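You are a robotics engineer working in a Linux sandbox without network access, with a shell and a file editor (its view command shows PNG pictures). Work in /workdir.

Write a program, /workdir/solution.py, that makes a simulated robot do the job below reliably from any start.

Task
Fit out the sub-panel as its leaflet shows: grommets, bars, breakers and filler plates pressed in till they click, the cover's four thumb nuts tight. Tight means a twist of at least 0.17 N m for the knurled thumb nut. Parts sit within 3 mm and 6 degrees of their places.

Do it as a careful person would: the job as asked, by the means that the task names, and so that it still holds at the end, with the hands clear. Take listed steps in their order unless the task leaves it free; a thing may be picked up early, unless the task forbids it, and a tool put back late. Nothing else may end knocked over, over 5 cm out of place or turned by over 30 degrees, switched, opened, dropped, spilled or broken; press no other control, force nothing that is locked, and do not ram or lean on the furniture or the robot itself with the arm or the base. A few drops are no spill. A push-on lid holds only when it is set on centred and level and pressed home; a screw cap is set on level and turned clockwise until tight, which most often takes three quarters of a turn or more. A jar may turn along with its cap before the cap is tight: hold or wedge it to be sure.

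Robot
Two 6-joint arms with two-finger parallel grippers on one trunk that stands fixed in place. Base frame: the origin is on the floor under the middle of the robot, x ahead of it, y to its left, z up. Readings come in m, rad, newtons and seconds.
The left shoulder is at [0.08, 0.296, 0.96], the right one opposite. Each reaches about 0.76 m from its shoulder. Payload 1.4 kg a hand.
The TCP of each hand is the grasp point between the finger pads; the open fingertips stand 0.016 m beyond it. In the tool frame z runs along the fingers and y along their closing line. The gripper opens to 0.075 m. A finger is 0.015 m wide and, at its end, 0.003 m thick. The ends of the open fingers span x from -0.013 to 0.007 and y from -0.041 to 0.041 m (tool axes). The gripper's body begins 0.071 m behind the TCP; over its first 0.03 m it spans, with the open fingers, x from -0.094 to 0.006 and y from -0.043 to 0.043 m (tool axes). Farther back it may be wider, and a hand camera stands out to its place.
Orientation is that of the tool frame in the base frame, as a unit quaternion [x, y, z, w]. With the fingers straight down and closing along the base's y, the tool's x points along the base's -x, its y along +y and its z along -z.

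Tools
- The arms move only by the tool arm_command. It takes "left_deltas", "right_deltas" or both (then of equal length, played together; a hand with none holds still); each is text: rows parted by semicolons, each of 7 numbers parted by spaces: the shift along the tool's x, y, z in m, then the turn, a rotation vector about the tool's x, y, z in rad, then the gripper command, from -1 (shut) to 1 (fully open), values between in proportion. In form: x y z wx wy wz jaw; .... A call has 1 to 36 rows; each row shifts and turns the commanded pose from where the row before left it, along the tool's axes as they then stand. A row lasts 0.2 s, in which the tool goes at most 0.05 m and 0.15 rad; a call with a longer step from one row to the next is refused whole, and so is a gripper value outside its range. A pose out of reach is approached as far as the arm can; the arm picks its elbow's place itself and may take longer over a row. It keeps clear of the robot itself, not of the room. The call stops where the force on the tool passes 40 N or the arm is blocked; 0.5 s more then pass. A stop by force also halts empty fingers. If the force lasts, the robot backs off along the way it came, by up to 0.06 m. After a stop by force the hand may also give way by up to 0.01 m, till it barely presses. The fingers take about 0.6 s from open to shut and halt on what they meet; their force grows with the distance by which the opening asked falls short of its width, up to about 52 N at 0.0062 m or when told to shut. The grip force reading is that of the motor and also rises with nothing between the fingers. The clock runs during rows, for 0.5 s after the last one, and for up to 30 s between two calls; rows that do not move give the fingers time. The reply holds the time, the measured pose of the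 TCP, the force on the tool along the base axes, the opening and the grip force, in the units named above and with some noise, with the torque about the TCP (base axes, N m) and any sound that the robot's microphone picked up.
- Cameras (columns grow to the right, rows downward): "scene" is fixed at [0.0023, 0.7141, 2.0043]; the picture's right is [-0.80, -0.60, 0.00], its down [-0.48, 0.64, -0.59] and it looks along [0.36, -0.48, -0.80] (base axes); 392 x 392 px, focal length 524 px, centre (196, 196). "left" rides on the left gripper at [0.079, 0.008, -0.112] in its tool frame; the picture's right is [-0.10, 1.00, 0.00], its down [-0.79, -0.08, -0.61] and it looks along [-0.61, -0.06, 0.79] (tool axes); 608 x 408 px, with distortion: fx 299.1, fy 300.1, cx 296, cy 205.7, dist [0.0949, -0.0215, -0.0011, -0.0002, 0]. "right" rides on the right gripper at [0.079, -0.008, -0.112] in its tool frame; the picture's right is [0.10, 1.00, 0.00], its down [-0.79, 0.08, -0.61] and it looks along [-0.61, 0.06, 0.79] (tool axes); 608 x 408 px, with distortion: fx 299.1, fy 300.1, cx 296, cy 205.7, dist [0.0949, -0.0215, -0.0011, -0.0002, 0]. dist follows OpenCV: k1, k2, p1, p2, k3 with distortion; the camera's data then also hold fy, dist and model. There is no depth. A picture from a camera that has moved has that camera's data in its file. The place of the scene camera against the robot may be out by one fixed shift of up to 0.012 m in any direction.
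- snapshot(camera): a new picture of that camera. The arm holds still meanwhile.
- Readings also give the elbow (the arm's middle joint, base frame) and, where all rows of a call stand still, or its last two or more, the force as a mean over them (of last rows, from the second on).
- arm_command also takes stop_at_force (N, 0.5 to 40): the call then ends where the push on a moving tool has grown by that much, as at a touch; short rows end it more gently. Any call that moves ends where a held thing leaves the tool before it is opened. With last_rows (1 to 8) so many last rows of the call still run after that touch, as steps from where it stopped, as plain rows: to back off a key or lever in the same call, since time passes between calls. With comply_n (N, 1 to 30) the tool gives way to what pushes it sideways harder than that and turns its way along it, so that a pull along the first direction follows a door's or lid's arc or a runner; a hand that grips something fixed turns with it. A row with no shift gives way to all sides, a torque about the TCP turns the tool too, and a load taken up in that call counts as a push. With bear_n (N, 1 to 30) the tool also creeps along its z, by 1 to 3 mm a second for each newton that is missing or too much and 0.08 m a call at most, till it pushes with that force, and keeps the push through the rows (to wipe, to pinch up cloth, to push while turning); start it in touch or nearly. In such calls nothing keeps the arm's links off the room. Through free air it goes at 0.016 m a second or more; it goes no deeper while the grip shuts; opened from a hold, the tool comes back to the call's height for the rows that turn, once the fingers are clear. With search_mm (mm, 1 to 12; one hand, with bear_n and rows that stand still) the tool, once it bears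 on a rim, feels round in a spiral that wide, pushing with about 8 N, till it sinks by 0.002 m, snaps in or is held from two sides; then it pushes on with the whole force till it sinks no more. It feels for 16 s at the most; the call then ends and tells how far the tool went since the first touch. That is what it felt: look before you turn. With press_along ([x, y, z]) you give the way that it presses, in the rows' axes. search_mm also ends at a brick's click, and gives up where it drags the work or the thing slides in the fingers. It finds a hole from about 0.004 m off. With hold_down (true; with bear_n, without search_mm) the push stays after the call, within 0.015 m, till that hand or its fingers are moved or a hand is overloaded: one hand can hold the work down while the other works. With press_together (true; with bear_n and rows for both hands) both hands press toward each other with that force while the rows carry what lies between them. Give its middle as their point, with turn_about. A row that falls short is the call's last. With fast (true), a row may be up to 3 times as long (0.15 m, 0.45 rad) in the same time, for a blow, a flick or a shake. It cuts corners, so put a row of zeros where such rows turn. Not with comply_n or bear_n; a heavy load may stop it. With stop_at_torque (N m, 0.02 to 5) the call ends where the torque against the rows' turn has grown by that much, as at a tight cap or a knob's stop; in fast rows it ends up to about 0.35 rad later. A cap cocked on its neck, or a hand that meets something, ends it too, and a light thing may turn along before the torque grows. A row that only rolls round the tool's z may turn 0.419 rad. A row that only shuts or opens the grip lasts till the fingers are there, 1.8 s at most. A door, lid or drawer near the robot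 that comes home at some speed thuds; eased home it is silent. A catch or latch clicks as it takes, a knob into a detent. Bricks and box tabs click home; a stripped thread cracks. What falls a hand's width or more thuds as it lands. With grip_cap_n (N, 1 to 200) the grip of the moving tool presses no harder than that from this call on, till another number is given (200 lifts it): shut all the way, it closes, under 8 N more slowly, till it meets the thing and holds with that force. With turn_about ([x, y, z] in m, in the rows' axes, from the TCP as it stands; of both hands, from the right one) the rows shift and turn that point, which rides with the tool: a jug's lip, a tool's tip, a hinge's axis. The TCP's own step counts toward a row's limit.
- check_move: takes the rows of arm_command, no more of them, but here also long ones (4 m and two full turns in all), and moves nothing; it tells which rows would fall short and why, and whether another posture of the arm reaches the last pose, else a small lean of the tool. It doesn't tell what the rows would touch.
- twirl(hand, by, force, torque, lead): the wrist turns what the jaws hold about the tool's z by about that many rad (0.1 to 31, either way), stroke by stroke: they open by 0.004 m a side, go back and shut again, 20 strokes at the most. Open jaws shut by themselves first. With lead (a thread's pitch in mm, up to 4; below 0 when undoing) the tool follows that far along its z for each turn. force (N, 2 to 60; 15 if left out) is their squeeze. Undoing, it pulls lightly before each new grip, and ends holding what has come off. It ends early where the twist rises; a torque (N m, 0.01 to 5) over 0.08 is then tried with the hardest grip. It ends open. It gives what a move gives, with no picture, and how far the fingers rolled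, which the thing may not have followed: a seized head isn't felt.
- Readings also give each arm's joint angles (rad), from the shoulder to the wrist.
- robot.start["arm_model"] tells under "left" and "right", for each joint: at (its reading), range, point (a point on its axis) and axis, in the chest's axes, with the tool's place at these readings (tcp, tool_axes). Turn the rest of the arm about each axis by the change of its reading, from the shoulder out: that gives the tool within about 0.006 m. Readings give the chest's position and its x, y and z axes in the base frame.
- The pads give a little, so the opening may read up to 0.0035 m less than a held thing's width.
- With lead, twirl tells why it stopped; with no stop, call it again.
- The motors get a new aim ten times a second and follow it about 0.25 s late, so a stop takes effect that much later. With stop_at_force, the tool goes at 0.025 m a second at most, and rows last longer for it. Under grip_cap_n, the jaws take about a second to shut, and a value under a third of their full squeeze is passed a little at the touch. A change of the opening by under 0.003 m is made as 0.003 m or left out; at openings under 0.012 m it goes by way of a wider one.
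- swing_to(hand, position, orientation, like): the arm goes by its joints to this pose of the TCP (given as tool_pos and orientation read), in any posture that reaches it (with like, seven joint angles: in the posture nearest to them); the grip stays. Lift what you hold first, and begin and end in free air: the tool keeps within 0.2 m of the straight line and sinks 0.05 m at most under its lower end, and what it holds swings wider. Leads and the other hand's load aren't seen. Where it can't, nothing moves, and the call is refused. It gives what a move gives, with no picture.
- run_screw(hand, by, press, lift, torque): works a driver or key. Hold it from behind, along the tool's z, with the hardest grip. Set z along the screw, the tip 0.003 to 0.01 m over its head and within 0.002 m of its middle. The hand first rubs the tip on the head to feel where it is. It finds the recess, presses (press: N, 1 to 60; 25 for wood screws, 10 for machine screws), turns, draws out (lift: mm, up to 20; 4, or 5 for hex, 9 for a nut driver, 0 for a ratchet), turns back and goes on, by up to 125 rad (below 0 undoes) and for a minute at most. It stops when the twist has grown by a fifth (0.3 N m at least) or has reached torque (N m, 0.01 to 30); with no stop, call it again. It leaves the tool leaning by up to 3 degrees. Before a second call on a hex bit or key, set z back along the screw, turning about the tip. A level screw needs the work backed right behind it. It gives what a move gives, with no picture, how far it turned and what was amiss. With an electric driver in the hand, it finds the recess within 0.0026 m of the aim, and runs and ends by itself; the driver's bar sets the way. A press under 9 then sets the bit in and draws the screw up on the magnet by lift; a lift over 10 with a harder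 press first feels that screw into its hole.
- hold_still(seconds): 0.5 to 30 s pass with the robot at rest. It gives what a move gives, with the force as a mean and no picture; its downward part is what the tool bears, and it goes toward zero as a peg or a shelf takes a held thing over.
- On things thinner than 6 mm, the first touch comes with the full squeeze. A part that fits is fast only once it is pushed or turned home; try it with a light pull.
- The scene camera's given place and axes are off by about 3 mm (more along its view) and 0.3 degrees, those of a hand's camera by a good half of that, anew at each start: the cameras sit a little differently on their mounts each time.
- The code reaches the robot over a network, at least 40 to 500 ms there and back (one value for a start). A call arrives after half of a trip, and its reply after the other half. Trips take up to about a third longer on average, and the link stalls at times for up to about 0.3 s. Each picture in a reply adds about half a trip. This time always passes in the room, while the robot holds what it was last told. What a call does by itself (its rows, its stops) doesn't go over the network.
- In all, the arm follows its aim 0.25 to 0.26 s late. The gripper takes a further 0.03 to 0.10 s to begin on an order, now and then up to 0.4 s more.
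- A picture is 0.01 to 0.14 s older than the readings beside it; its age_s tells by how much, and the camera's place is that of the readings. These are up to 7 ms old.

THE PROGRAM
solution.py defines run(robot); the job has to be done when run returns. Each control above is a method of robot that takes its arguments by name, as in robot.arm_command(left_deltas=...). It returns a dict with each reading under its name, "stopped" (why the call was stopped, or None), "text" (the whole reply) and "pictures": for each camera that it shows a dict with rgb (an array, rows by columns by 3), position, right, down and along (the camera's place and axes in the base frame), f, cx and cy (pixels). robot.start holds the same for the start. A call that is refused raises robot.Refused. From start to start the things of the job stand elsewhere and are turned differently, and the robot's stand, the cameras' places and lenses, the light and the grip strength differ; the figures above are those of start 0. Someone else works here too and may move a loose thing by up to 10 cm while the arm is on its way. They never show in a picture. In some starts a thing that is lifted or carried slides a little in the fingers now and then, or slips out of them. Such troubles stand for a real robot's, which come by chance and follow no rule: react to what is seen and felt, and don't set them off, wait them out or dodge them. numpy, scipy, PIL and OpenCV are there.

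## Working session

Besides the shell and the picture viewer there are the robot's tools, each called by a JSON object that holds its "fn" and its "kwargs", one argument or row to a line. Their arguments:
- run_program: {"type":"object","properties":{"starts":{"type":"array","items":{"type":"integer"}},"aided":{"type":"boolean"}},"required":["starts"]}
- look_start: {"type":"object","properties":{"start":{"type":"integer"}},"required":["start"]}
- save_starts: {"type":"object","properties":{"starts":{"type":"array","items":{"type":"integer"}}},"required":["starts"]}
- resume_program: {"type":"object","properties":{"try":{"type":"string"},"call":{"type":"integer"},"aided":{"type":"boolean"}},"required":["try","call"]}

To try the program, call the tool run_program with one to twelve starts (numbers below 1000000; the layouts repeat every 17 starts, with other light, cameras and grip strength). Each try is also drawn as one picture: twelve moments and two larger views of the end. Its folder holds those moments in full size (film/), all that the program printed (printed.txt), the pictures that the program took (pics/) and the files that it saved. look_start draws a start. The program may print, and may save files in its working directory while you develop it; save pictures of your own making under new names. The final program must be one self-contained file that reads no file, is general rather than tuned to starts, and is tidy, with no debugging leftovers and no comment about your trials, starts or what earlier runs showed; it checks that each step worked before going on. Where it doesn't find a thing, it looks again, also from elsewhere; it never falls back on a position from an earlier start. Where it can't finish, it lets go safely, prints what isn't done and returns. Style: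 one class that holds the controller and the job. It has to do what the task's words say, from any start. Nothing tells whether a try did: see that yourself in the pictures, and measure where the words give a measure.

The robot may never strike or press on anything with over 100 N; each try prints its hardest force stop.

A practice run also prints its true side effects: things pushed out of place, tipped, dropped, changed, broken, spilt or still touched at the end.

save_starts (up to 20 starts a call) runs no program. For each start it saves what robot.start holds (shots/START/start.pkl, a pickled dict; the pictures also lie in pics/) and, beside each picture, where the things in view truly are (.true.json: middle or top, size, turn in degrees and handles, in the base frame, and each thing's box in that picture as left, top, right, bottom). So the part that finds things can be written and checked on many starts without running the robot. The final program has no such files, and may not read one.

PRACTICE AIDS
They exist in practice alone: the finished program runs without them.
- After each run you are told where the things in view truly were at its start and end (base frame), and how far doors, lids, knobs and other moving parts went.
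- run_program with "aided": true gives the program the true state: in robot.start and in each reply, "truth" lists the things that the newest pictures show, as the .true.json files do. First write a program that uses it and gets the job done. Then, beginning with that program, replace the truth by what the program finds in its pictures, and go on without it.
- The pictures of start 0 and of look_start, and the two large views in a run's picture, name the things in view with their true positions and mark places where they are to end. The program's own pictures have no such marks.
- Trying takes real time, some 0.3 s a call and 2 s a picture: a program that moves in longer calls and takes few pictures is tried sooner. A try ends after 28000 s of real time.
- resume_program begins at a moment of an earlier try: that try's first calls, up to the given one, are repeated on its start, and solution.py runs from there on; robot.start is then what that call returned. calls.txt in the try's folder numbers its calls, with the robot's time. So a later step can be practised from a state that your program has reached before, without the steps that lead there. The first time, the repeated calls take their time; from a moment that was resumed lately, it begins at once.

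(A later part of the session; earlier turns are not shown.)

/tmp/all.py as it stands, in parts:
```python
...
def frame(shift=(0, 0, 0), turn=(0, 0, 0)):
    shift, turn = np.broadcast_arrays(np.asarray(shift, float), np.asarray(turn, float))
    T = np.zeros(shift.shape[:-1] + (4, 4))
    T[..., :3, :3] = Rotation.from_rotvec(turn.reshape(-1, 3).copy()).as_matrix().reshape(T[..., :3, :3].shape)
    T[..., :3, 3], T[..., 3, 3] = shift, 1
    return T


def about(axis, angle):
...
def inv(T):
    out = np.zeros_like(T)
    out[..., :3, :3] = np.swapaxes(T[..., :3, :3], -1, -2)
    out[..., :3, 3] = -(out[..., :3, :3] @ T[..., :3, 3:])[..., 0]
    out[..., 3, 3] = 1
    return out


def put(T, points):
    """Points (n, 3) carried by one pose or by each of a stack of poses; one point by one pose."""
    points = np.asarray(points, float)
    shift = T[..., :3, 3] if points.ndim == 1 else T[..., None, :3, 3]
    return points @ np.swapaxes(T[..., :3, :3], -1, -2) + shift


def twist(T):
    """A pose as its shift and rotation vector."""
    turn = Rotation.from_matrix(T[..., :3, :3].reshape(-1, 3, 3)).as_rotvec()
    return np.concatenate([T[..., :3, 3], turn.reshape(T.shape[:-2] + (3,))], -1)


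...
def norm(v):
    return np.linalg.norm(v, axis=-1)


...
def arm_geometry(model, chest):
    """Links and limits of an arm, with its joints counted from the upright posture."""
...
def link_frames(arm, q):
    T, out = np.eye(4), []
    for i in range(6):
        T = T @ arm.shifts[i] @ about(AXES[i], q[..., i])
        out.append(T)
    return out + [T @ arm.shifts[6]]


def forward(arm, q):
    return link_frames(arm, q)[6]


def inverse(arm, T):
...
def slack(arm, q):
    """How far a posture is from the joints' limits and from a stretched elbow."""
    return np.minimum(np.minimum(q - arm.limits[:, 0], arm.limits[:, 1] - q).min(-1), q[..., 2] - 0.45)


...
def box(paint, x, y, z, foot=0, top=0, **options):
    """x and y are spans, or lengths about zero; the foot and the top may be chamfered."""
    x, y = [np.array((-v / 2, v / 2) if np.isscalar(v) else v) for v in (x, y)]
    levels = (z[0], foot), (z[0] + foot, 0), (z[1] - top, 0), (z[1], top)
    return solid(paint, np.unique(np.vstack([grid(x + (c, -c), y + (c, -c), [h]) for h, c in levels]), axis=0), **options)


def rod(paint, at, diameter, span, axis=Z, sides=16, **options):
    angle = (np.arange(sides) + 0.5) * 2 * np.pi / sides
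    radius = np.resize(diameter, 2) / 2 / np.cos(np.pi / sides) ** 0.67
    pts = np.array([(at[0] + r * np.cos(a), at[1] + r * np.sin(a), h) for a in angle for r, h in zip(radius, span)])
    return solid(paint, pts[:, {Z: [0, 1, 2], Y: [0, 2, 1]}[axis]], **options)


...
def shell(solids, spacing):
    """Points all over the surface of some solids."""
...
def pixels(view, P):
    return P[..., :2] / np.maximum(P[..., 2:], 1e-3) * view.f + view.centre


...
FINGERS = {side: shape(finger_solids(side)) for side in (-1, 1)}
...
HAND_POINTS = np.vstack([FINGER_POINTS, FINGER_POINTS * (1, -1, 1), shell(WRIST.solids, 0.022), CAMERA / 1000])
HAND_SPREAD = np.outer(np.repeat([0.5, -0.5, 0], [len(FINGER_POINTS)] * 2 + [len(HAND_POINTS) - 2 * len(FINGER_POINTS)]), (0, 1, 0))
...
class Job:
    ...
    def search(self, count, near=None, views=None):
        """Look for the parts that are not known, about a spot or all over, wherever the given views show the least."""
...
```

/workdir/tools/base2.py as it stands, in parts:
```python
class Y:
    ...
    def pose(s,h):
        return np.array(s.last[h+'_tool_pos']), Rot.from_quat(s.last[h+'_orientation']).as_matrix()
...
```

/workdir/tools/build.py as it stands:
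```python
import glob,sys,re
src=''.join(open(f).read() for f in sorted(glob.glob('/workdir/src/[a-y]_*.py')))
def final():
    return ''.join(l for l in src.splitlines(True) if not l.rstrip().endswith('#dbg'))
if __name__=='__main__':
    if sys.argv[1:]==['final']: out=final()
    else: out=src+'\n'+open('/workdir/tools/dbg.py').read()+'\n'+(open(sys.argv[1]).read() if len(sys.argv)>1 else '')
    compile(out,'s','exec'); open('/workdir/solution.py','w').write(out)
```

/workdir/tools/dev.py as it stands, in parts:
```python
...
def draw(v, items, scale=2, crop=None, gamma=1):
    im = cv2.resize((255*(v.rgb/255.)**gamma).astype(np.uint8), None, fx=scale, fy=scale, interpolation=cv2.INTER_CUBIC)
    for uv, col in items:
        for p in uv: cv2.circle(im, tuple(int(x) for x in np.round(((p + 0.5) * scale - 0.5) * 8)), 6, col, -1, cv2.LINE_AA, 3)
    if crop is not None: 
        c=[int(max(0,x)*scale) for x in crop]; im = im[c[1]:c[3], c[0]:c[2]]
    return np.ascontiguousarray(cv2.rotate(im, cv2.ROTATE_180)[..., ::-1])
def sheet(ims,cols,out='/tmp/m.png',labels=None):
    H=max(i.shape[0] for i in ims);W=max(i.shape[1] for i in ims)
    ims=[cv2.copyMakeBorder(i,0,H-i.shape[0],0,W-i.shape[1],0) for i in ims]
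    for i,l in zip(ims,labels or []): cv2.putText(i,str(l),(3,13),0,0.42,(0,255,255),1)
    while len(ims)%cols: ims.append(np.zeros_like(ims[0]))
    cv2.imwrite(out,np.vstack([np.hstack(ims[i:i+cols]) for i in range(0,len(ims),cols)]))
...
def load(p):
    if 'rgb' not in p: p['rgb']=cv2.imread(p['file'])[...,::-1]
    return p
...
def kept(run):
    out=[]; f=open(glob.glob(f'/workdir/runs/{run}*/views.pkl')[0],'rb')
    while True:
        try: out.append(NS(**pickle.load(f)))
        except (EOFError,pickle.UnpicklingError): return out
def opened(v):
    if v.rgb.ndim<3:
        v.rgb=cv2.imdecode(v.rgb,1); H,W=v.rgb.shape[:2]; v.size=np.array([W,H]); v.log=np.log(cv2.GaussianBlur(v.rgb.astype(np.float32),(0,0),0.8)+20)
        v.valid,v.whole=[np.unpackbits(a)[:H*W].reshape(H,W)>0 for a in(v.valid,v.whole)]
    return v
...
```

View /workdir/runs/038_start23/film.png

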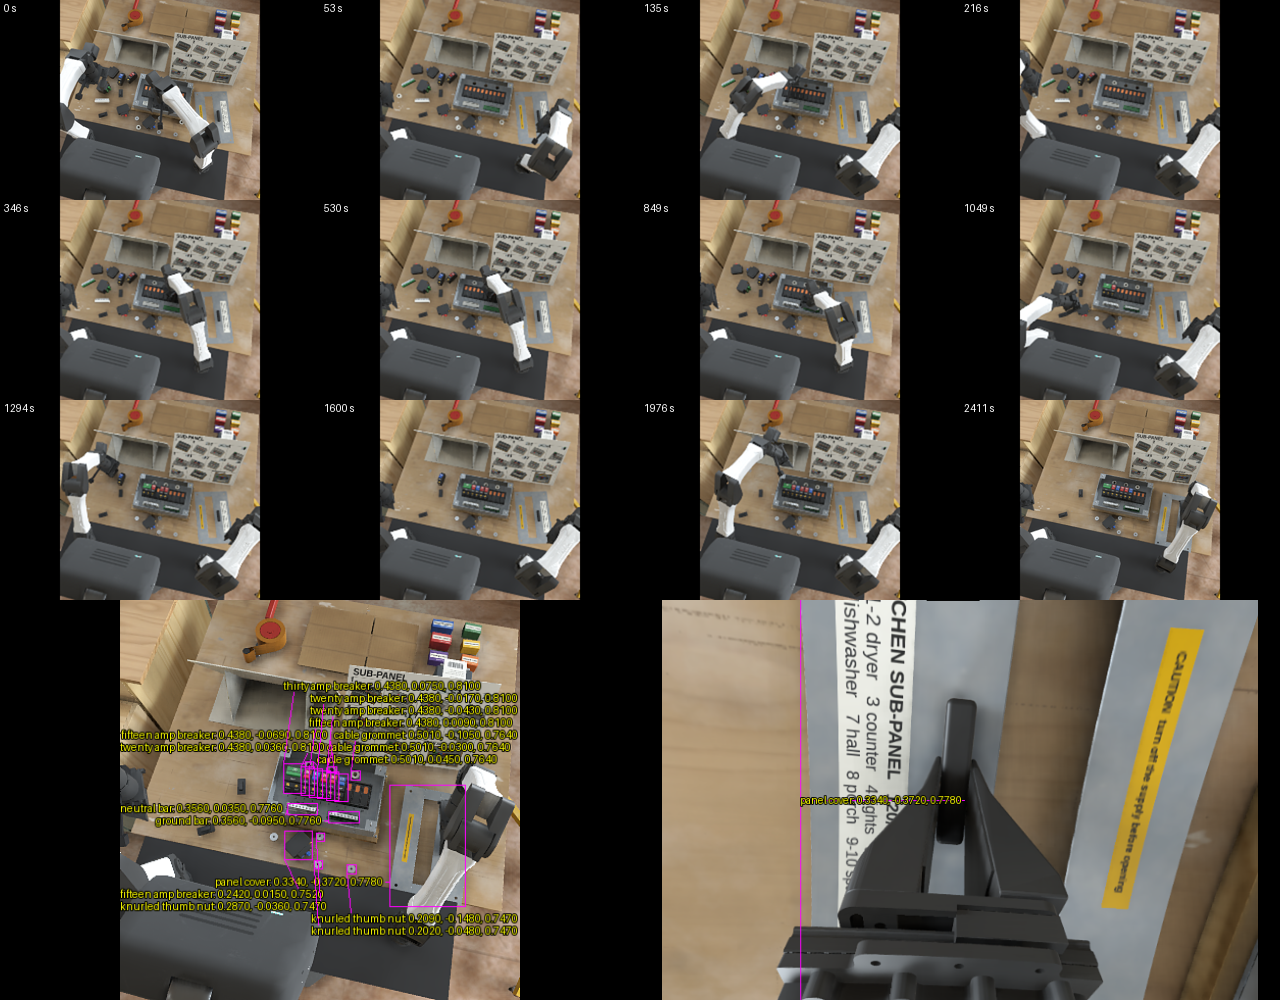

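```bash
cd /workdir/tools; cat p2.py; cat dev.py | head -80; grep -l check_move *.py
```

```text
from dry import *
def why(J,p,n=3,shallow=True):
    g=grips_of(p.kind.name,shallow); poses=p.pose@spins(p.kind)
    for h in J.hands:
        tools=(poses[:,None]@g.tool).reshape(-1,4,4); q=J.joints(h,tools); sl=slack(h.arm,q); ok=np.flatnonzero((sl>-0.05)&(tools[:,Z,Z]<-0.3))
        if not len(ok): continue
        w=np.tile(g.width,len(poses))[ok]; th=J.obstacles(p)
        R=np.array([hand_room([t],lifted(tools[ok],0.003),w+0.01) for t in th]); r=R.min(0); s2=slack(h.arm,J.joints(h,lifted(tools[ok],0.04)))
        for k in np.argsort(-np.minimum(np.minimum(sl[ok],s2)/20,r))[:n]:
            i=ok[k]; m=R[:,k].argmin(); print('  ',h.name,'slack %.2f/%.2f room %.1f (%s) lean %.0f head %.0f w %.0f'%(sl[i],s2[k],r[k]*1000,{0:'table',1:'panel',len(th)-1:'trunk',len(th)-2:'back'}.get(m) or th[m][1][:2,3].round(2),np.degrees(np.arccos(-tools[i,Z,Z])),np.degrees(np.arctan2(tools[i,Y,Z],tools[i,X,Z])),w[k]*1000),q[i].round(2))
if __name__=='__main__':
  for s,x,y in eval(sys.argv[1]):
    J=loaded(s); p=min(J.parts,key=lambda p:norm(put(p.pose,p.kind.middle)[:2]-(x,y))); print(s,p.kind.name,put(p.pose,p.kind.middle).round(3),p.pose[:3,2].round(1),p.pose[:3,1].round(1))
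    order=[t.kind for t in LEAFLET]; J.parts=[o for o in J.parts if o is p or order.index(o.kind)>order.index(p.kind)]; why(J,p)
import pickle, glob, sys, time
import build,os
open('/tmp/all.py','w').write(build.src); exec(compile(build.src,'/tmp/all.py','exec'))
np.set_printoptions(suppress=True,linewidth=200)
def log(*a):
    if os.environ.get('V'): print(*a)
def draw(v, items, scale=2, crop=None, gamma=1):
    im = cv2.resize((255*(v.rgb/255.)**gamma).astype(np.uint8), None, fx=scale, fy=scale, interpolation=cv2.INTER_CUBIC)
    for uv, col in items:
        for p in uv: cv2.circle(im, tuple(int(x) for x in np.round(((p + 0.5) * scale - 0.5) * 8)), 6, col, -1, cv2.LINE_AA, 3)
    if crop is not None: 
        c=[int(max(0,x)*scale) for x in crop]; im = im[c[1]:c[3], c[0]:c[2]]
    return np.ascontiguousarray(cv2.rotate(im, cv2.ROTATE_180)[..., ::-1])
def sheet(ims,cols,out='/tmp/m.png',labels=None):
    H=max(i.shape[0] for i in ims);W=max(i.shape[1] for i in ims)
    ims=[cv2.copyMakeBorder(i,0,H-i.shape[0],0,W-i.shape[1],0) for i in ims]
    for i,l in zip(ims,labels or []): cv2.putText(i,str(l),(3,13),0,0.42,(0,255,255),1)
    while len(ims)%cols: ims.append(np.zeros_like(ims[0]))
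    cv2.imwrite(out,np.vstack([np.hstack(ims[i:i+cols]) for i in range(0,len(ims),cols)]))
def tcp(last,h): return frame(last[h+'_tool_pos'],Rotation.from_quat(last[h+'_orientation']).as_rotvec())
def records(run,pics=False):
    out=[]; f=open(f'/workdir/runs/{run}/rec.pkl','rb')
    while True:
        try: out.append(pickle.load(f))
        except (EOFError,pickle.UnpicklingError): break
    if pics:
        files={c:sorted(glob.glob(f'/workdir/runs/{run}/pics/*_{c}.png'),key=lambda f:int(f.split('/')[-1].split('_')[0])) for c in('left','right','scene')}
        for i,r in enumerate(out):
            for c,p in r[2].get('pictures',{}).items():
                p['file']=files[c].pop(0)
                if pics==True or i==0: load(p)
    return out
def load(p):
    if 'rgb' not in p: p['rgb']=cv2.imread(p['file'])[...,::-1]
    return p
def topmap(J,hi=(),k=420):
    im=np.full((int(0.62*k),int(1.3*k),3),(150,180,200),np.uint8); px=lambda P:np.c_[(0.62-P[:,1])*k,(0.8-P[:,0])*k]
    for m,T in J.scene()[1:]:
        for s in sorted(m.solids,key=lambda s:put(T,s.pts)[:,2].max()):
            cv2.fillConvexPoly(im,cv2.convexHull((px(put(T,s.pts))*8).astype(np.int32)),list(PAINTS.values())[s.paint][::-1],cv2.LINE_AA,3)
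    for P in hi: cv2.circle(im,tuple(px(P[None])[0].astype(int)),5,(255,0,255),-1)
    for h in J.hands: cv2.circle(im,tuple(px(np.array([[0.06,0.3*h.side]]))[0].astype(int)),int(0.67*k),(0,0,0),1)
    return im
def keep(*a): pass
def checkpoint(*a): pass
def kept(run):
    out=[]; f=open(glob.glob(f'/workdir/runs/{run}*/views.pkl')[0],'rb')
    while True:
        try: out.append(NS(**pickle.load(f)))
        except (EOFError,pickle.UnpicklingError): return out
def opened(v):
    if v.rgb.ndim<3:
        v.rgb=cv2.imdecode(v.rgb,1); H,W=v.rgb.shape[:2]; v.size=np.array([W,H]); v.log=np.log(cv2.GaussianBlur(v.rgb.astype(np.float32),(0,0),0.8)+20)
        v.valid,v.whole=[np.unpackbits(a)[:H*W].reshape(H,W)>0 for a in(v.valid,v.whole)]
    return v
def overlay(v,scale=1,crop=None,gamma=0.7,marks=True):
    opened(v); b=inv(v.pose); things=[(PANEL,b@v.panel)]+[(KINDS[n].model,b@T) for n,T in v.parts]; hs=[x for n,T,w,_ in v.hands for x in hand_shapes(w,b@T,PALM)]
    items=[(outline(v,m,T,[t for t in things if t[1] is not T]+hs).uv[::2 if scale<2 else 1],(0,255,0) if m is PANEL else (255,0,255)) for m,T in things] if marks else []
    return draw(v,items,scale,crop,gamma)
def state(run,call):
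    G=globals()
    if 'restore' not in G:
        s=open('/workdir/tools/dbg.py').read(); exec(s[s.index('import io as _io'):].replace('def checkpoint','def _cp'),G); G['_pickle']=pickle; G['_n']=[0,0]
    return restore(None,open(glob.glob(f'/workdir/runs/{run}*/state_{call}.txt')[0]).read())
def states(run): return sorted(int(f.split('_')[-1][:-4]) for f in glob.glob(f'/workdir/runs/{run}*/state_*.txt'))
```

View /workdir/runs/038_start31/film.png

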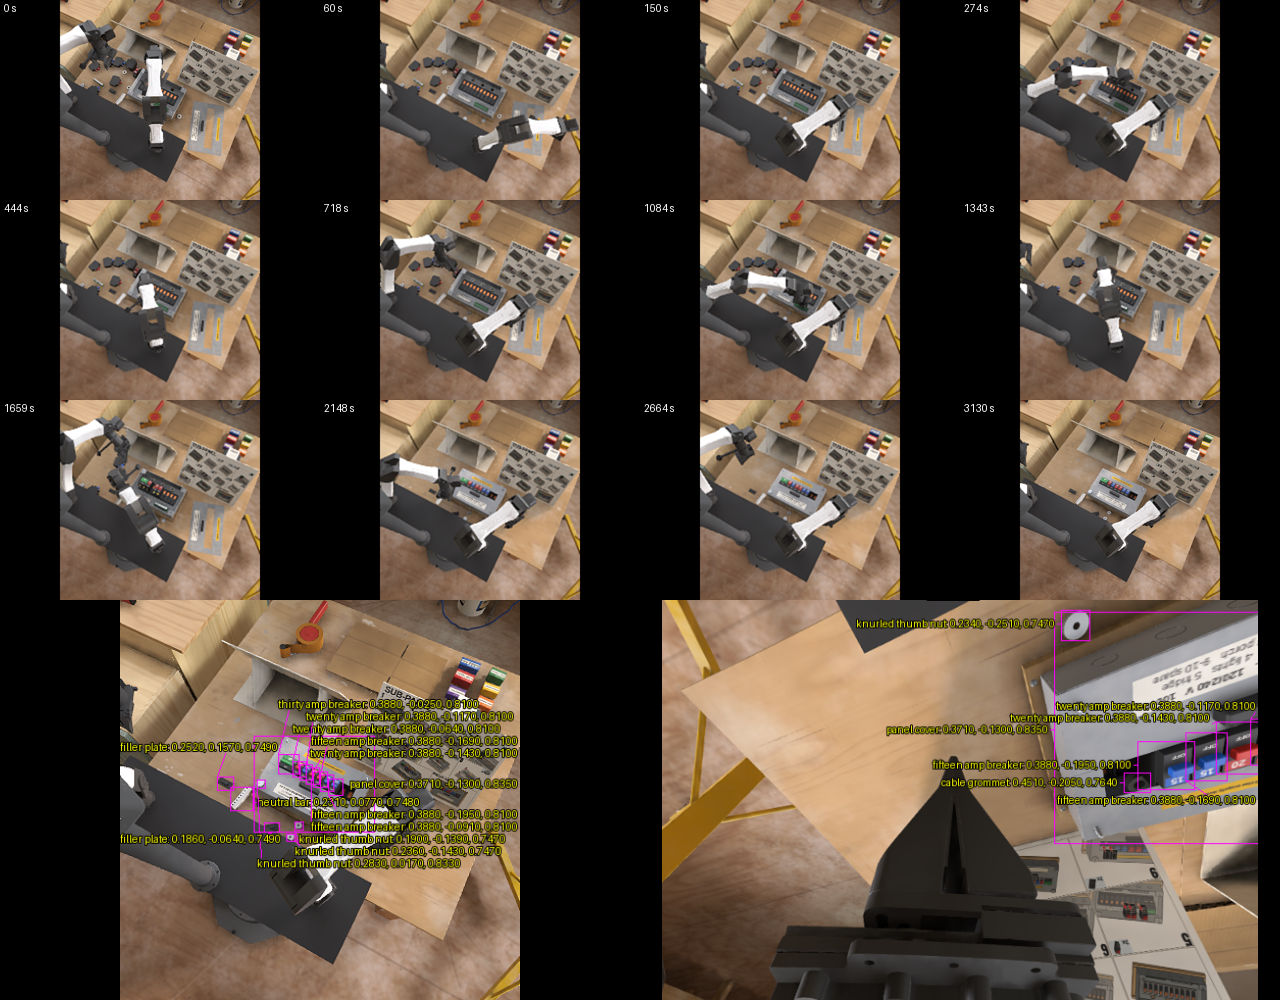

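```bash
cd /workdir; cat > /tmp/x.py <<'E'
def run(robot):
    J=Job(robot); rng=np.random.default_rng(1); out=[]
    for n in range(420):
        h=J.hands[n%2]
        while True:
            y=rng.uniform(-0.12,0.45)*h.side; z=rng.uniform(0.745,0.80)
            T=frame((0.33,y,z))@about(Z,rng.uniform(-3.14,3.14))@about(Y,rng.uniform(0,0.9))@about(Z,rng.uniform(-3.14,3.14))@about(Y,np.pi)
            P=frame(np.outer(np.arange(0,0.2,0.2/35),(-1,0,0)))@T
            q=inverse(h.arm,P); sl=slack(h.arm,q)
            if sl[:25].min()>0.03: break
        P=P[:np.cumprod(sl>0.02).sum()]
        A=np.concatenate([forward(h.arm,h.q)[None],P]); rows=twist(inv(A[:-1])@A[1:])
        try: r=robot.check_move(**{h.name+'_deltas':';'.join(' '.join(f'{v:.6f}' for v in (*row,0)) for row in rows)})
        except robot.Refused as e: r={'text':'REF '+str(e)}
        out.append((h.name,P,q[:len(P)],r))
    _pickle.dump((out,robot.start['arm_model']),open('probe.pkl','wb'))
    for o in out[:3]: print(o[3]['text'][:400])
E
python3 tools/build.py /tmp/x.py
```

```text
(no output)
```

{"fn": "run_program", "kwargs": {
  "starts": [31],
  "aided": true
}}

```text
start 31: the program ran to its end; ended at 140 s after 420 calls; force stops 0; side effects: none; picture: runs/039_start31/film.png
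truly, at the start (base frame, m): panel cover middle [0.33, -0.518, 0.751], turned -162.0 degrees; cable grommet middle [0.414, 0.157, 0.75], turned 156.0 degrees; cable grommet middle [0.326, 0.067, 0.75], turned -165.0 degrees; cable grommet middle [0.306, -0.33, 0.75], turned 114.0 degrees; neutral bar middle [0.231, 0.077, 0.748], turned 173.0 degrees; ground bar middle [0.263, 0.281, 0.751], turned -97.0 degrees; twenty amp breaker middle [0.449, 0.07, 0.777], turned 82.0 degrees; fifteen amp breaker middle [0.197, 0.268, 0.752], turned 153.0 degrees; fifteen amp breaker middle [0.467, 0.235, 0.752], turned 103.0 degrees; twenty amp breaker middle [0.355, 0.37, 0.752], turned 78.0 degrees; fifteen amp breaker middle [0.432, 0.305, 0.752], turned 134.0 degrees; twenty amp breaker middle [0.326, 0.173, 0.752], turned 100.0 degrees; thirty amp breaker middle [0.485, 0.15, 0.766], turned -89.0 degrees; knurled thumb nut middle [0.236, -0.143, 0.747], turned -91.0 degrees; knurled thumb nut middle [0.19, 0.365, 0.747], turned -22.0 degrees; filler plate middle [0.252, 0.157, 0.749], turned 179.0 degrees
truly, at the end (base frame, m): panel cover middle [0.33, -0.518, 0.751], turned -162.0 degrees; cable grommet middle [0.414, 0.157, 0.75], turned 156.0 degrees; cable grommet middle [0.326, 0.067, 0.75], turned -165.0 degrees; cable grommet middle [0.306, -0.33, 0.75], turned 114.0 degrees; neutral bar middle [0.231, 0.077, 0.748], turned 173.0 degrees; ground bar middle [0.263, 0.281, 0.751], turned -97.0 degrees; twenty amp breaker middle [0.449, 0.07, 0.777], turned 82.0 degrees; fifteen amp breaker middle [0.197, 0.268, 0.752], turned 153.0 degrees; fifteen amp breaker middle [0.467, 0.235, 0.752], turned 103.0 degrees; twenty amp breaker middle [0.355, 0.37, 0.752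], turned 78.0 degrees; fifteen amp breaker middle [0.432, 0.305, 0.752], turned 134.0 degrees; twenty amp breaker middle [0.326, 0.173, 0.752], turned 100.0 degrees; thirty amp breaker middle [0.485, 0.15, 0.766], turned -89.0 degrees; knurled thumb nut middle [0.236, -0.143, 0.747], turned -91.0 degrees; knurled thumb nut middle [0.19, 0.365, 0.747], turned -22.0 degrees; filler plate middle [0.252, 0.157, 0.749], turned 179.0 degrees
left hand would fall short: row 16, 17, 18, 19, 20, 21, 22, 23, 24, 25, 26, 27, 28, 29, 30, 31, 32, 33, 34, 35 (row 16: the arm would meet the robot's body; short by 0.007 m and 0.0 rad; no clear posture reaches the last pose from here)
right hand would fall short: row 20, 21, 22, 23, 24, 25, 26, 27, 28, 29, 30, 31, 32, 33, 34 (row 20: the arm would meet the robot's body; short by 0.005 m and 0.0 rad; no clear posture reaches the last pose from here)
left hand would fall short: row 25, 26, 27, 28, 29, 30, 31, 32, 33, 34, 35 (row 25: the arm would meet the robot's body; short by 0.005 m and 0.0 rad; no clear posture reaches the last pose from here)
```

```bash
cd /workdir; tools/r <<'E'
import re,collections
out,am=pickle.load(open('/workdir/runs/039_start31/probe.pkl','rb'))
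arms={n:arm_geometry(am[n],np.array([0,0,.96])) for n in('left','right')}
print(collections.Counter(re.sub(r'[\d.]+','',o[3]['text'].split('(')[-1].split(';')[0])[-70:] for o in out))
D=[]
for n,P,q,r in out:
    m=re.search(r"\(row (\d+): the arm would meet the robot's body; short by ([\d.]+) m",r['text'])
    if m and int(m[1])>1:
        k=int(m[1])-1; D.append((n,P[k-1],P[k],q[k-1],q[k],float(m[2])))
print(len(D), collections.Counter(d[5] for d in D))
pickle.dump(D,open('/tmp/D.pkl','wb'))
T=np.array([(d[1]+d[2])/2 for d in D])
H=np.array([put(T,HAND_POINTS+0.0375*HAND_SPREAD)])[0]
for zt in(0.86,0.875,0.9):
    mx=np.where(H[...,2]<zt,H[...,0],9).min(1); print(zt,np.percentile(mx,[0,5,25,50,75,95,100]).round(3))
print(np.percentile(T[:,0,3],[0,5,25,50,75,95,100]).round(3))
E
```

```text
Counter({"row : the arm would meet the robot's body": 362, 'row : the arm would meet the other arm': 55, 'every row is in reach': 3})
362 Counter({0.008: 80, 0.004: 69, 0.005: 64, 0.007: 55, 0.006: 55, 0.003: 23, 0.009: 16})
0.86 [0.04  0.138 0.154 0.166 0.174 0.179 0.197]
0.875 [0.019 0.098 0.148 0.163 0.172 0.178 0.197]
0.9 [0.019 0.083 0.131 0.154 0.17  0.178 0.197]
[0.156 0.173 0.201 0.219 0.257 0.293 0.316]
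```

```bash
cd /workdir; tools/r <<'E'
from scipy.optimize import least_squares
D=pickle.load(open('/tmp/D.pkl','rb'))
out,am=pickle.load(open('/workdir/runs/039_start31/probe.pkl','rb'))
arms={n:arm_geometry(am[n],np.array([0,0,.96])) for n in('left','right')}
T=np.array([d[2] for d in D]); T[:,0,3]+=0.003
sel=np.argsort(T[:,0,3])
for i in list(sel[:14])+list(sel[14::18]):
    t=T[i]; H=put(t,HAND_POINTS+0.0375*HAND_SPREAD); lo=H[:,2]<0.875; k=np.where(lo,H[:,0],9).argmin()
    print(D[i][0][0],t[:3,3].round(3),'z',t[:3,2].round(2),'x',t[:3,0].round(2),'near',H[k].round(3),(HAND_POINTS[k]*1000).round(), D[i][5])
E
```

```text
l [0.156 0.328 0.751] z [-0.39 -0.04 -0.92] x [-0.91 -0.11  0.4 ] near [0.141 0.348 0.74 ] [ 7.  2. 15.] 0.007
l [0.162 0.439 0.785] z [ 0.35 -0.63 -0.69] x [-0.82 -0.56  0.1 ] near [0.019 0.471 0.867] [ 108.   23. -127.] 0.004
r [ 0.162 -0.439  0.753] z [-0.12 -0.14 -0.98] x [-0.97  0.21  0.09] near [ 0.082 -0.398  0.873] [  97.    5. -113.] 0.005
r [ 0.162 -0.232  0.756] z [-0.29  0.41 -0.87] x [-0.96 -0.07  0.29] near [ 0.104 -0.301  0.863] [  91.  -23. -104.] 0.007
r [ 0.162 -0.43   0.792] z [-0.18 -0.6  -0.78] x [-0.98  0.12  0.13] near [ 0.092 -0.338  0.871] [  91.   23. -104.] 0.007
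r [ 0.162 -0.39   0.751] z [-0.26  0.65 -0.72] x [-0.96 -0.1   0.25] near [ 0.088 -0.501  0.853] [ 108.  -23. -127.] 0.004
l [0.167 0.232 0.78 ] z [-0.35 -0.12 -0.93] x [-0.93 -0.11  0.36] near [0.153 0.25  0.767] [ 7.  2. 15.] 0.008
l [0.167 0.429 0.775] z [-0.03  0.11 -0.99] x [-0.99 -0.16  0.02] near [0.153 0.467 0.837] [  9.  46. -57.] 0.005
l [0.167 0.312 0.765] z [-0.21 -0.26 -0.94] x [-0.96 -0.11  0.25] near [0.154 0.328 0.748] [ 7.  2. 15.] 0.007
l [0.167 0.038 0.775] z [-0.41 -0.15 -0.9 ] x [-0.91  0.14  0.39] near [0.154 0.016 0.768] [ 7. -2. 15.] 0.005
r [ 0.173 -0.128  0.761] z [-0.1  -0.68 -0.72] x [-0.89 -0.26  0.37] near [ 0.092 -0.065  0.856] [  91.   23. -104.] 0.007
r [ 0.173 -0.29   0.749] z [-0.32 -0.23 -0.92] x [-0.89  0.4   0.21] near [ 0.118 -0.251  0.871] [  91.  -23. -104.] 0.007
l [0.173 0.244 0.778] z [-0.6  -0.22 -0.77] x [-0.72 -0.27  0.64] near [0.152 0.258 0.77 ] [ 7.  2. 15.] 0.005
l [ 0.173 -0.049  0.766] z [-0.42 -0.33 -0.85] x [-0.8  -0.3   0.51] near [ 0.152 -0.037  0.754] [ 7.  2. 15.] 0.007
l [0.173 0.009 0.79 ] z [-0.33 -0.3  -0.9 ] x [-0.94  0.14  0.3 ] near [ 0.161 -0.015  0.786] [ 7. -2. 15.] 0.006
r [ 0.179 -0.071  0.783] z [-0.01  0.   -1.  ] x [-0.98  0.2   0.01] near [ 0.161 -0.115  0.84 ] [  9. -46. -57.] 0.006
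l [0.184 0.331 0.8  ] z [-0.26  0.04 -0.96] x [-0.91 -0.34  0.23] near [0.168 0.349 0.79 ] [ 7.  2. 15.] 0.007
l [0.196 0.174 0.751] z [-0.46 -0.45 -0.77] x [ 0.04 -0.87  0.49] near [0.17  0.176 0.746] [-6.  2. 15.] 0.005
l [0.202 0.312 0.762] z [ 0.05 -0.01 -1.  ] x [-0.84 -0.54 -0.04] near [0.103 0.269 0.875] [ 101.   14. -118.] 0.008
r [ 0.202 -0.097  0.769] z [-0.32  0.64 -0.7 ] x [-0.05  0.72  0.69] near [ 0.176 -0.139  0.824] [  9. -46. -57.] 0.009
r [ 0.207 -0.12   0.752] z [-0.52 -0.24 -0.82] x [ 0.25 -0.96  0.12] near [ 0.172 -0.021  0.801] [-98.  24. -46.] 0.006
r [0.213 0.078 0.788] z [ 0.13 -0.   -0.99] x [-0.78  0.62 -0.1 ] near [0.17  0.047 0.839] [  9. -46. -57.] 0.005
l [0.219 0.187 0.794] z [-0.04 -0.36 -0.93] x [-0.19 -0.91  0.36] near [0.174 0.208 0.849] [  9.  46. -57.] 0.008
r [ 0.219 -0.18   0.796] z [ 0.19  0.34 -0.92] x [-0.67 -0.64 -0.37] near [ 0.106 -0.276  0.874] [ 108.   23. -127.] 0.008
l [0.224 0.333 0.768] z [ 0.03  0.08 -1.  ] x [-0.09  0.99  0.08] near [0.175 0.33  0.867] [   9.  -46. -101.] 0.009
r [ 0.23  -0.003  0.794] z [ 0.29  0.11 -0.95] x [-0.63  0.77 -0.1 ] near [ 0.174 -0.03   0.845] [  9. -24. -68.] 0.004
l [0.236 0.157 0.798] z [ 0.29  0.37 -0.88] x [-0.3   0.91  0.28] near [0.162 0.119 0.872] [   9.  -46. -101.] 0.009
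r [ 0.247 -0.054  0.767] z [ 0.08 -0.57 -0.82] x [ 0.34 -0.75  0.56] near [0.164 0.06  0.803] [ -94.   46. -101.] 0.008
r [ 0.253 -0.296  0.746] z [-0.14 -0.19 -0.97] x [ 0.46 -0.88  0.11] near [ 0.177 -0.218  0.789] [-98.  24. -46.] 0.003
l [0.264 0.196 0.765] z [-0. -0. -1.] x [ 0.53  0.85 -0.  ] near [0.176 0.141 0.822] [-94. -46. -57.] 0.005
r [0.27  0.029 0.745] z [ 0.    0.28 -0.96] x [ 0.92 -0.37 -0.11] near [0.163 0.009 0.81 ] [-98.  24. -68.] 0.008
l [0.282 0.149 0.786] z [ 0.11 -0.19 -0.98] x [ 0.79  0.61 -0.03] near [0.171 0.135 0.845] [-98. -24. -68.] 0.003
r [0.293 0.032 0.777] z [ 0.41 -0.24 -0.88] x [-0.74  0.49 -0.47] near [0.15  0.096 0.837] [ 108.  -23. -127.] 0.009
l [0.31  0.018 0.775] z [ 0.53 -0.47 -0.71] x [-0.85 -0.24 -0.48] near [0.151 0.031 0.826] [ 108.  -23. -127.] 0.008
```

```bash
cd /workdir; tools/r <<'E'
V=kept('038_start31')
sc=[]
for i,v in enumerate(V):
    P=put(inv(v.pose),np.array([[0.145,y,0.86] for y in np.linspace(-.35,.35,15)])); ok=(P[:,2]>0.05)&(np.abs(P[:,0]/P[:,2])<0.9)&(P[:,1]/P[:,2]>-0.65)&(P[:,1]/P[:,2]<0.0)
    sc.append(ok.sum()*(v.pose[2,3]<1.0)*(v.pose[0,3]>0.2))
ims=[];L=[]
for i in np.argsort(sc)[::-1][:4]:
    v=opened(V[i]); it=[]
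    for z,c in((0.875,(255,0,255)),(0.86,(0,255,0)),(0.74,(0,255,255))):
        P=put(inv(v.pose),np.array([[0.145,y,z] for y in np.linspace(-.39,.39,80)])); P=P[P[:,2]>0.03]; it.append((pixels(v,P),c))
    ims.append(draw(v,it,1,None,0.5)); L.append(f'{i} {v.pose[:3,3].round(2)}')
sheet(ims,2,labels=L)
E
```

```text
(no output)
```

View /tmp/m.png

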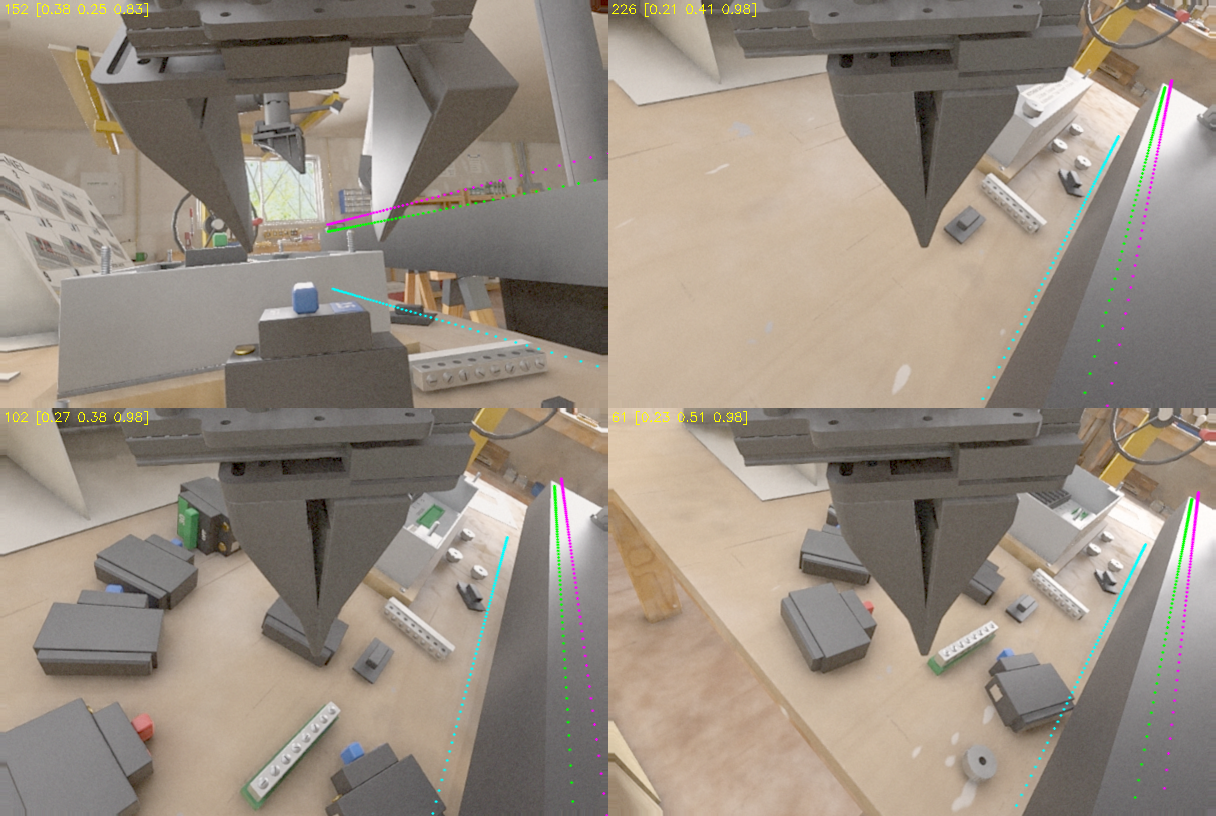

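```bash
cd /workdir; tools/r <<'E'
D=pickle.load(open('/tmp/D.pkl','rb'))
T=np.array([d[2] for d in D]); T[:,0,3]+=[d[5] for d in D]
def sd(P,a=0.15,lo=0.80,hi=0.86,c=0.39):
    d=np.stack([P[...,0]-a,np.abs(P[...,1])-c,np.abs(P[...,2]-(lo+hi)/2)-(hi-lo)/2],-1)
    return norm(d.clip(0))+d.max(-1).clip(max=0)
ok=np.abs(T[:,1,3])<0.27
T=T[ok]; print(len(T))
body=shell([box('hand',(-94,6),86,(-101,-71))],0.004); motor=shell([rod('hand',(-44,0),58,(-165,-101))],0.004)
for w in(0,0.0375,0.075):
    fp=np.vstack([shell(FINGERS[s].solids,0.004)+(0,s*w/2,0) for s in(-1,1)])
    d=np.array([sd(put(T,p)).min(1) for p in(fp,body,motor)])*1000
    print(w,np.percentile(d.min(0),[0,5,25,50,75,95,100]).round(1),np.bincount(d.argmin(0)))
w=0.075
fp=np.vstack([shell(FINGERS[s].solids,0.004)+(0,s*w/2,0) for s in(-1,1)]); allp=np.vstack([fp,body,motor])
d=sd(put(T,allp))*1000; k=d.argmin(1); m=d.min(1)
import collections
G=collections.defaultdict(list)
for i in range(len(T)):
    p=allp[k[i]]*1000; G[tuple((np.round(np.array([p[0],abs(p[1]),p[2]])/8)*8).astype(int))].append(m[i])
for key in sorted(G): 
    if len(G[key])>1: print(key,len(G[key]),np.percentile(G[key],[0,50,100]).round(1))
E
```

```text
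241
0 [ -0.8  13.5  23.9  32.4  39.   95.9 112. ] [ 50 179  12]
0.0375 [ -0.8  12.7  21.4  27.6  33.6  95.9 112. ] [160  69  12]
0.075 [ -0.8   9.1  12.3  14.5  16.7  94.6 112. ] [207  22  12]
(np.int64(-96), np.int64(40), np.int64(-104)) 2 [-0.1  3.9  7.9]
(np.int64(-96), np.int64(64), np.int64(-64)) 27 [ 9.5 12.6 16.5]
(np.int64(-96), np.int64(64), np.int64(-48)) 28 [ 0.9 10.3 15. ]
(np.int64(-72), np.int64(56), np.int64(-40)) 3 [4.4 8.7 9.1]
(np.int64(-72), np.int64(64), np.int64(-64)) 3 [15.  17.  17.6]
(np.int64(-64), np.int64(56), np.int64(-40)) 2 [13.  13.3 13.6]
(np.int64(-40), np.int64(32), np.int64(-168)) 2 [ 8.9 14.7 20.5]
(np.int64(-16), np.int64(8), np.int64(-168)) 4 [76.3 91.9 97.7]
(np.int64(-16), np.int64(16), np.int64(-168)) 2 [51.6 58.7 65.8]
(np.int64(8), np.int64(40), np.int64(-104)) 18 [ -0.8  93.4 111.7]
(np.int64(8), np.int64(40), np.int64(-8)) 10 [13.1 14.7 17.2]
(np.int64(8), np.int64(40), np.int64(0)) 3 [14.  15.9 81.6]
(np.int64(8), np.int64(40), np.int64(8)) 2 [15.5 16.3 17.1]
(np.int64(8), np.int64(40), np.int64(16)) 9 [15.4 16.3 77.5]
(np.int64(8), np.int64(48), np.int64(-24)) 6 [14.4 15.1 17.6]
(np.int64(8), np.int64(48), np.int64(-16)) 3 [13.1 13.7 15.5]
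(np.int64(8), np.int64(56), np.int64(-40)) 2 [14.8 15.  15.2]
(np.int64(8), np.int64(56), np.int64(-32)) 2 [14.5 14.9 15.4]
(np.int64(8), np.int64(64), np.int64(-64)) 81 [10.3 13.8 97.3]
(np.int64(8), np.int64(64), np.int64(-56)) 18 [13.8 15.2 41.4]
```

```bash
cd /workdir; tools/r <<'E'
from scipy.optimize import least_squares
D=pickle.load(open('/tmp/D.pkl','rb'))
out,am=pickle.load(open('/workdir/runs/039_start31/probe.pkl','rb'))
arms={n:arm_geometry(am[n],np.array([0,0,.96])) for n in('left','right')}
T=np.array([d[2] for d in D]); T[:,0,3]+=[d[5] for d in D]
def sd(P,a=0.15,lo=0.80,hi=0.86,c=0.39):
    d=np.stack([P[...,0]-a,np.abs(P[...,1])-c,np.abs(P[...,2]-(lo+hi)/2)-(hi-lo)/2],-1)
    return norm(d.clip(0))+d.max(-1).clip(max=0)
w=0.075
fp=np.vstack([shell(FINGERS[s].solids,0.003)+(0,s*w/2,0) for s in(-1,1)])
P=put(T,fp); d=sd(P); near=fp[d.argmin(1)]
sel=(d.min(1)<0.022)&(near[:,0]>0)
r=least_squares(lambda x:(sd(P[sel],*x[:4]).min(1)-x[4])*1000,[.15,.8,.86,.39,.015],loss='soft_l1',x_scale=1e-3); print(r.x.round(4),np.percentile(r.fun,[5,25,50,75,95]).round(1))
x=r.x[:4]; df=sd(P,*x).min(1)*1000
body=shell([box('hand',(-94,6),86,(-101,-71))],0.004); motor=shell([rod('hand',(-44,0),58,(-165,-101))],0.004)
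db=sd(put(T,body),*x).min(1)*1000; dm=sd(put(T,motor),*x).min(1)*1000; dc=sd(put(T,np.array([[.088,0,-.124]])),*x)[:,0]*1000
print('cam centre',np.sort(dc)[:30].round()); print('body',np.sort(db)[:30].round()); print('motor',np.sort(dm)[:20].round())
un=np.flatnonzero(df>r.x[4]*1000+5)
for i in un[:40]:
    t=T[i]; F=link_frames(arms[D[i][0]],D[i][4]); print(D[i][0][0],t[:3,3].round(2),t[:3,2].round(1),t[:3,0].round(1),'f%.0f b%.0f m%.0f c%.0f'%(df[i],db[i],dm[i],dc[i]),'wr',F[4][:3,3].round(2),D[i][4].round(1))
print(len(un))
E
```

```text
[ 0.1925  0.7652  0.8827  0.4351 -0.0282] [-2.7 -0.9 -0.   1.   2.7]
cam centre [-23. -22. -21. -20. -20. -20. -19. -19. -19. -18. -18. -18. -18. -18. -18. -18. -18. -17. -17. -17. -17. -17. -17. -17. -17. -16. -16. -15. -15. -15.]
body [-43. -43. -35. -33. -32. -31. -31. -30. -30. -30. -29. -28. -27. -27. -26. -26. -25. -25. -25. -25. -25. -24. -24. -24. -23. -23. -23. -23. -23. -22.]
motor [-28. -27. -27. -27. -27. -27. -26. -26. -25. -25. -23. -22. -17. -16. -16. -12.  -6.  -6.  -6.  -6.]
r [ 0.27 -0.33  0.76] [ 0.1 -0.5 -0.9] [-0.9  0.4 -0.3] f33 b43 m77 c-8 wr [ 0.29 -0.27  0.92] [0.1 0.3 2.5 0.3 0.5 0.6]
r [ 0.27 -0.06  0.77] [ 0.2 -0.1 -1. ] [-0.9  0.4 -0.2] f29 b34 m65 c-10 wr [ 0.27 -0.06  0.94] [0.8 0.5 2.2 0.5 0.2 1.3]
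r [ 0.19 -0.42  0.76] [ 0.  -0.1 -1. ] [-0.9  0.5 -0. ] f4 b-16 m3 c3 wr [ 0.22 -0.43  0.93] [-0.7  0.2  2.6  0.3  0.  -0.2]
r [ 0.3  -0.08  0.8 ] [ 0.3 -0.7 -0.6] [-1.  -0.2 -0.2] f73 b68 m74 c-15 wr [0.28 0.04 0.91] [1.  1.  1.4 1.4 0.7 1.2]
r [ 0.22 -0.41  0.79] [ 0.4  0.5 -0.8] [-0.4  0.8  0.3] f-14 b4 m36 c30 wr [ 0.16 -0.53  0.91] [-1.1  0.5  2.3  0.6 -0.6 -0.1]
r [ 0.21 -0.42  0.8 ] [ 0. -0. -1.] [-0.4  0.9 -0. ] f-8 b-10 m21 c38 wr [ 0.22 -0.46  0.97] [-0.8  0.1  2.5  0.5 -0.   0.4]
l [0.26 0.41 0.79] [-0.1 -0.6 -0.8] [ 0.9 -0.4  0.1] f-16 b9 m38 c165 wr [0.23 0.52 0.93] [ 0.9  0.6  2.1  1.   0.2 -1.7]
l [0.16 0.44 0.79] [ 0.3 -0.6 -0.7] [-0.8 -0.6  0.1] f-19 b23 m70 c33 wr [0.14 0.57 0.9 ] [1.3 0.7 2.1 1.  0.5 0.8]
r [0.3  0.03 0.76] [ 0.5  0.3 -0.8] [ 0.9 -0.4  0.4] f-8 b-31 m-27 c123 wr [ 0.17 -0.    0.89] [ 1.2  0.6  2.3 -0.2  0.4 -1.7]
r [ 0.19 -0.34  0.76] [-0.1  0.  -1. ] [-1.  -0.1  0.1] f-14 b-8 m19 c5 wr [ 0.24 -0.34  0.92] [-0.2  0.2  2.7  0.3  0.  -0.3]
r [ 0.23 -0.44  0.77] [-0.   0.1 -1. ] [0.4 0.9 0.1] f-20 b-5 m27 c70 wr [ 0.2  -0.49  0.93] [-0.9  0.3  2.5  0.4 -0.1  1. ]
l [0.3  0.34 0.76] [ 0.3 -0.5 -0.8] [-0.9 -0.4 -0.2] f65 b60 m65 c-15 wr [0.28 0.44 0.9 ] [0.6 0.5 2.4 0.2 0.6 0.2]
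r [ 0.2  -0.33  0.76] [-0.  -0.3 -0.9] [-1.  -0.2  0.1] f-13 b-6 m24 c5 wr [ 0.24 -0.27  0.92] [ 0.2  0.2  2.7  0.3  0.3 -0. ]
l [0.32 0.1  0.75] [ 0.6  0.3 -0.7] [-0.8  0.4 -0.5] f66 b51 m32 c-20 wr [0.24 0.03 0.89] [-1.   0.6  2.1  0.3 -0.8 -0.6]
r [ 0.29 -0.31  0.75] [ 0.4  0.5 -0.8] [-0.6  0.8  0.2] f21 b23 m30 c-6 wr [ 0.24 -0.42  0.87] [-0.6  0.5  2.6 -0.1 -0.7  0.4]
r [ 0.3  -0.06  0.76] [ 0.3  0.7 -0.6] [-1.   0.1 -0.3] f71 b66 m72 c-15 wr [ 0.29 -0.18  0.88] [ 0.5  0.5  2.6 -0.8 -0.5  0.7]
l [0.26 0.14 0.76] [ 0.3 -0.1 -0.9] [-0.4 -0.9 -0.1] f-7 b-2 m15 c-9 wr [0.22 0.2  0.92] [-0.6  0.2  2.8 -0.2 -0.1 -1.7]
l [0.26 0.41 0.77] [ 0.2  0.  -1. ] [ 0.4 -0.9  0. ] f-18 b-8 m-0 c86 wr [0.21 0.44 0.93] [ 0.7  0.2  2.7  0.2  0.1 -1.3]
r [0.3  0.01 0.77] [ 0.4  0.  -0.9] [-0.8 -0.4 -0.4] f48 b45 m63 c-18 wr [0.26 0.02 0.93] [1.  0.6 1.9 0.3 0.3 0.6]
r [ 0.28 -0.27  0.76] [ 0.6 -0.3 -0.7] [-0.2 -1.   0.2] f1 b-5 m-26 c-3 wr [ 0.18 -0.18  0.87] [ 0.8  0.5  2.9 -0.5  0.7 -0.8]
r [ 0.29 -0.27  0.76] [ 0.2 -0.3 -0.9] [-1.  -0.1 -0.2] f73 b69 m82 c-15 wr [ 0.29 -0.22  0.93] [0.3 0.3 2.5 0.2 0.3 0.3]
r [ 0.26 -0.44  0.79] [ 0.8 -0.  -0.7] [0.3 0.9 0.4] f-22 b-18 m17 c25 wr [ 0.11 -0.48  0.89] [-1.3  0.4  2.8 -0.4 -0.8  0.9]
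l [0.28 0.39 0.75] [ 0.2 -0.2 -1. ] [-0.9 -0.4 -0.1] f53 b54 m78 c-10 wr [0.29 0.44 0.91] [0.6 0.4 2.4 0.3 0.3 0.1]
r [ 0.32 -0.16  0.77] [ 0.6 -0.1 -0.8] [ 0.7 -0.4  0.6] f2 b-18 m-27 c116 wr [ 0.18 -0.12  0.87] [ 1.   0.5  2.7 -0.3  0.6 -1.8]
l [0.27 0.2  0.76] [ 0.3 -0.  -0.9] [-0.6  0.7 -0.3] f7 b11 m34 c-19 wr [0.24 0.17 0.93] [-0.6  0.2  2.7 -0.  -0.2  0.2]
l [0.29 0.33 0.8 ] [ 0.6 -0.3 -0.7] [ 0.4 -0.7  0.6] f-19 b-33 m-26 c85 wr [0.17 0.41 0.9 ] [ 0.8  0.3  2.9 -0.3  0.7 -1.5]
r [ 0.28 -0.32  0.76] [ 0.2 -0.1 -1. ] [-0.7  0.6 -0.2] f22 b30 m60 c-5 wr [ 0.26 -0.32  0.93] [-0.1  0.2  2.7  0.1  0.1  0.6]
r [ 0.31 -0.12  0.78] [ 0.4  0.2 -0.9] [-0.9  0.  -0.4] f77 b67 m78 c-16 wr [ 0.27 -0.15  0.95] [ 0.6  0.2  2.5 -0.   0.1  0.6]
r [ 0.27 -0.23  0.79] [ 0.6 -0.5 -0.6] [-0.3 -0.9  0.4] f-10 b-16 m-27 c23 wr [ 0.18 -0.11  0.88] [ 1.   0.5  2.5  0.2  0.9 -0.4]
r [ 0.3  -0.13  0.75] [ 0.6  0.1 -0.8] [-0.5 -0.6 -0.6] f20 b12 m4 c-21 wr [ 0.21 -0.12  0.91] [ 0.9  0.3  2.7 -0.5  0.4 -0. ]
l [0.26 0.25 0.78] [-0.  -0.7 -0.7] [-1.   0.1 -0.1] f55 b60 m88 c-13 wr [0.31 0.37 0.89] [0.3 0.6 2.3 0.6 0.8 0.6]
l [0.27 0.15 0.75] [ 0.3 -0.3 -0.9] [-0.7  0.6 -0.4] f17 b22 m48 c-17 wr [0.26 0.17 0.92] [-0.6  0.3  2.6 -0.1  0.1  0.1]
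l [0.3  0.1  0.76] [ 0.7  0.2 -0.7] [-0.2  1.  -0. ] f18 b5 m-22 c-3 wr [0.18 0.03 0.87] [-1.1  0.6  2.3 -0.  -0.8  0.3]
r [ 0.31 -0.08  0.76] [ 0.6  0.3 -0.8] [-0.8 -0.1 -0.6] f62 b51 m43 c-18 wr [ 0.25 -0.12  0.91] [ 0.8  0.4  2.6 -0.5  0.2  0.5]
r [ 0.28 -0.41  0.78] [ 0.1  0.4 -0.9] [0.9 0.4 0.2] f-22 b-1 m25 c161 wr [ 0.22 -0.49  0.93] [-0.9  0.4  2.3  0.7 -0.3  1.8]
r [ 0.26 -0.2   0.75] [ 0.1 -0.6 -0.8] [-0.9 -0.4  0.2] f33 b40 m68 c-20 wr [ 0.28 -0.09  0.87] [0.8 0.8 2.1 0.7 0.5 0.4]
l [0.25 0.17 0.77] [ 0.   0.5 -0.9] [-0.8 -0.6 -0.3] f13 b27 m64 c-7 wr [0.28 0.11 0.93] [-0.7  0.5  2.2  0.8 -0.4 -1.5]
l [0.26 0.4  0.8 ] [ 0.  -0.1 -1. ] [ 0.5 -0.9  0.1] f-17 b-2 m15 c113 wr [0.23 0.45 0.96] [ 0.7  0.2  2.5  0.5  0.1 -1.3]
r [ 0.27 -0.18  0.77] [ 0.2  0.3 -0.9] [-1.   0.2 -0.1] f48 b47 m70 c-4 wr [ 0.27 -0.23  0.94] [ 0.3  0.2  2.6  0.1 -0.2  0.5]
l [0.22 0.18 0.77] [-0.2 -0.5 -0.9] [-0.8  0.6 -0.1] f-2 b14 m56 c-17 wr [0.29 0.23 0.91] [-0.3  0.4  2.5  0.4  0.5  0.4]
97
```

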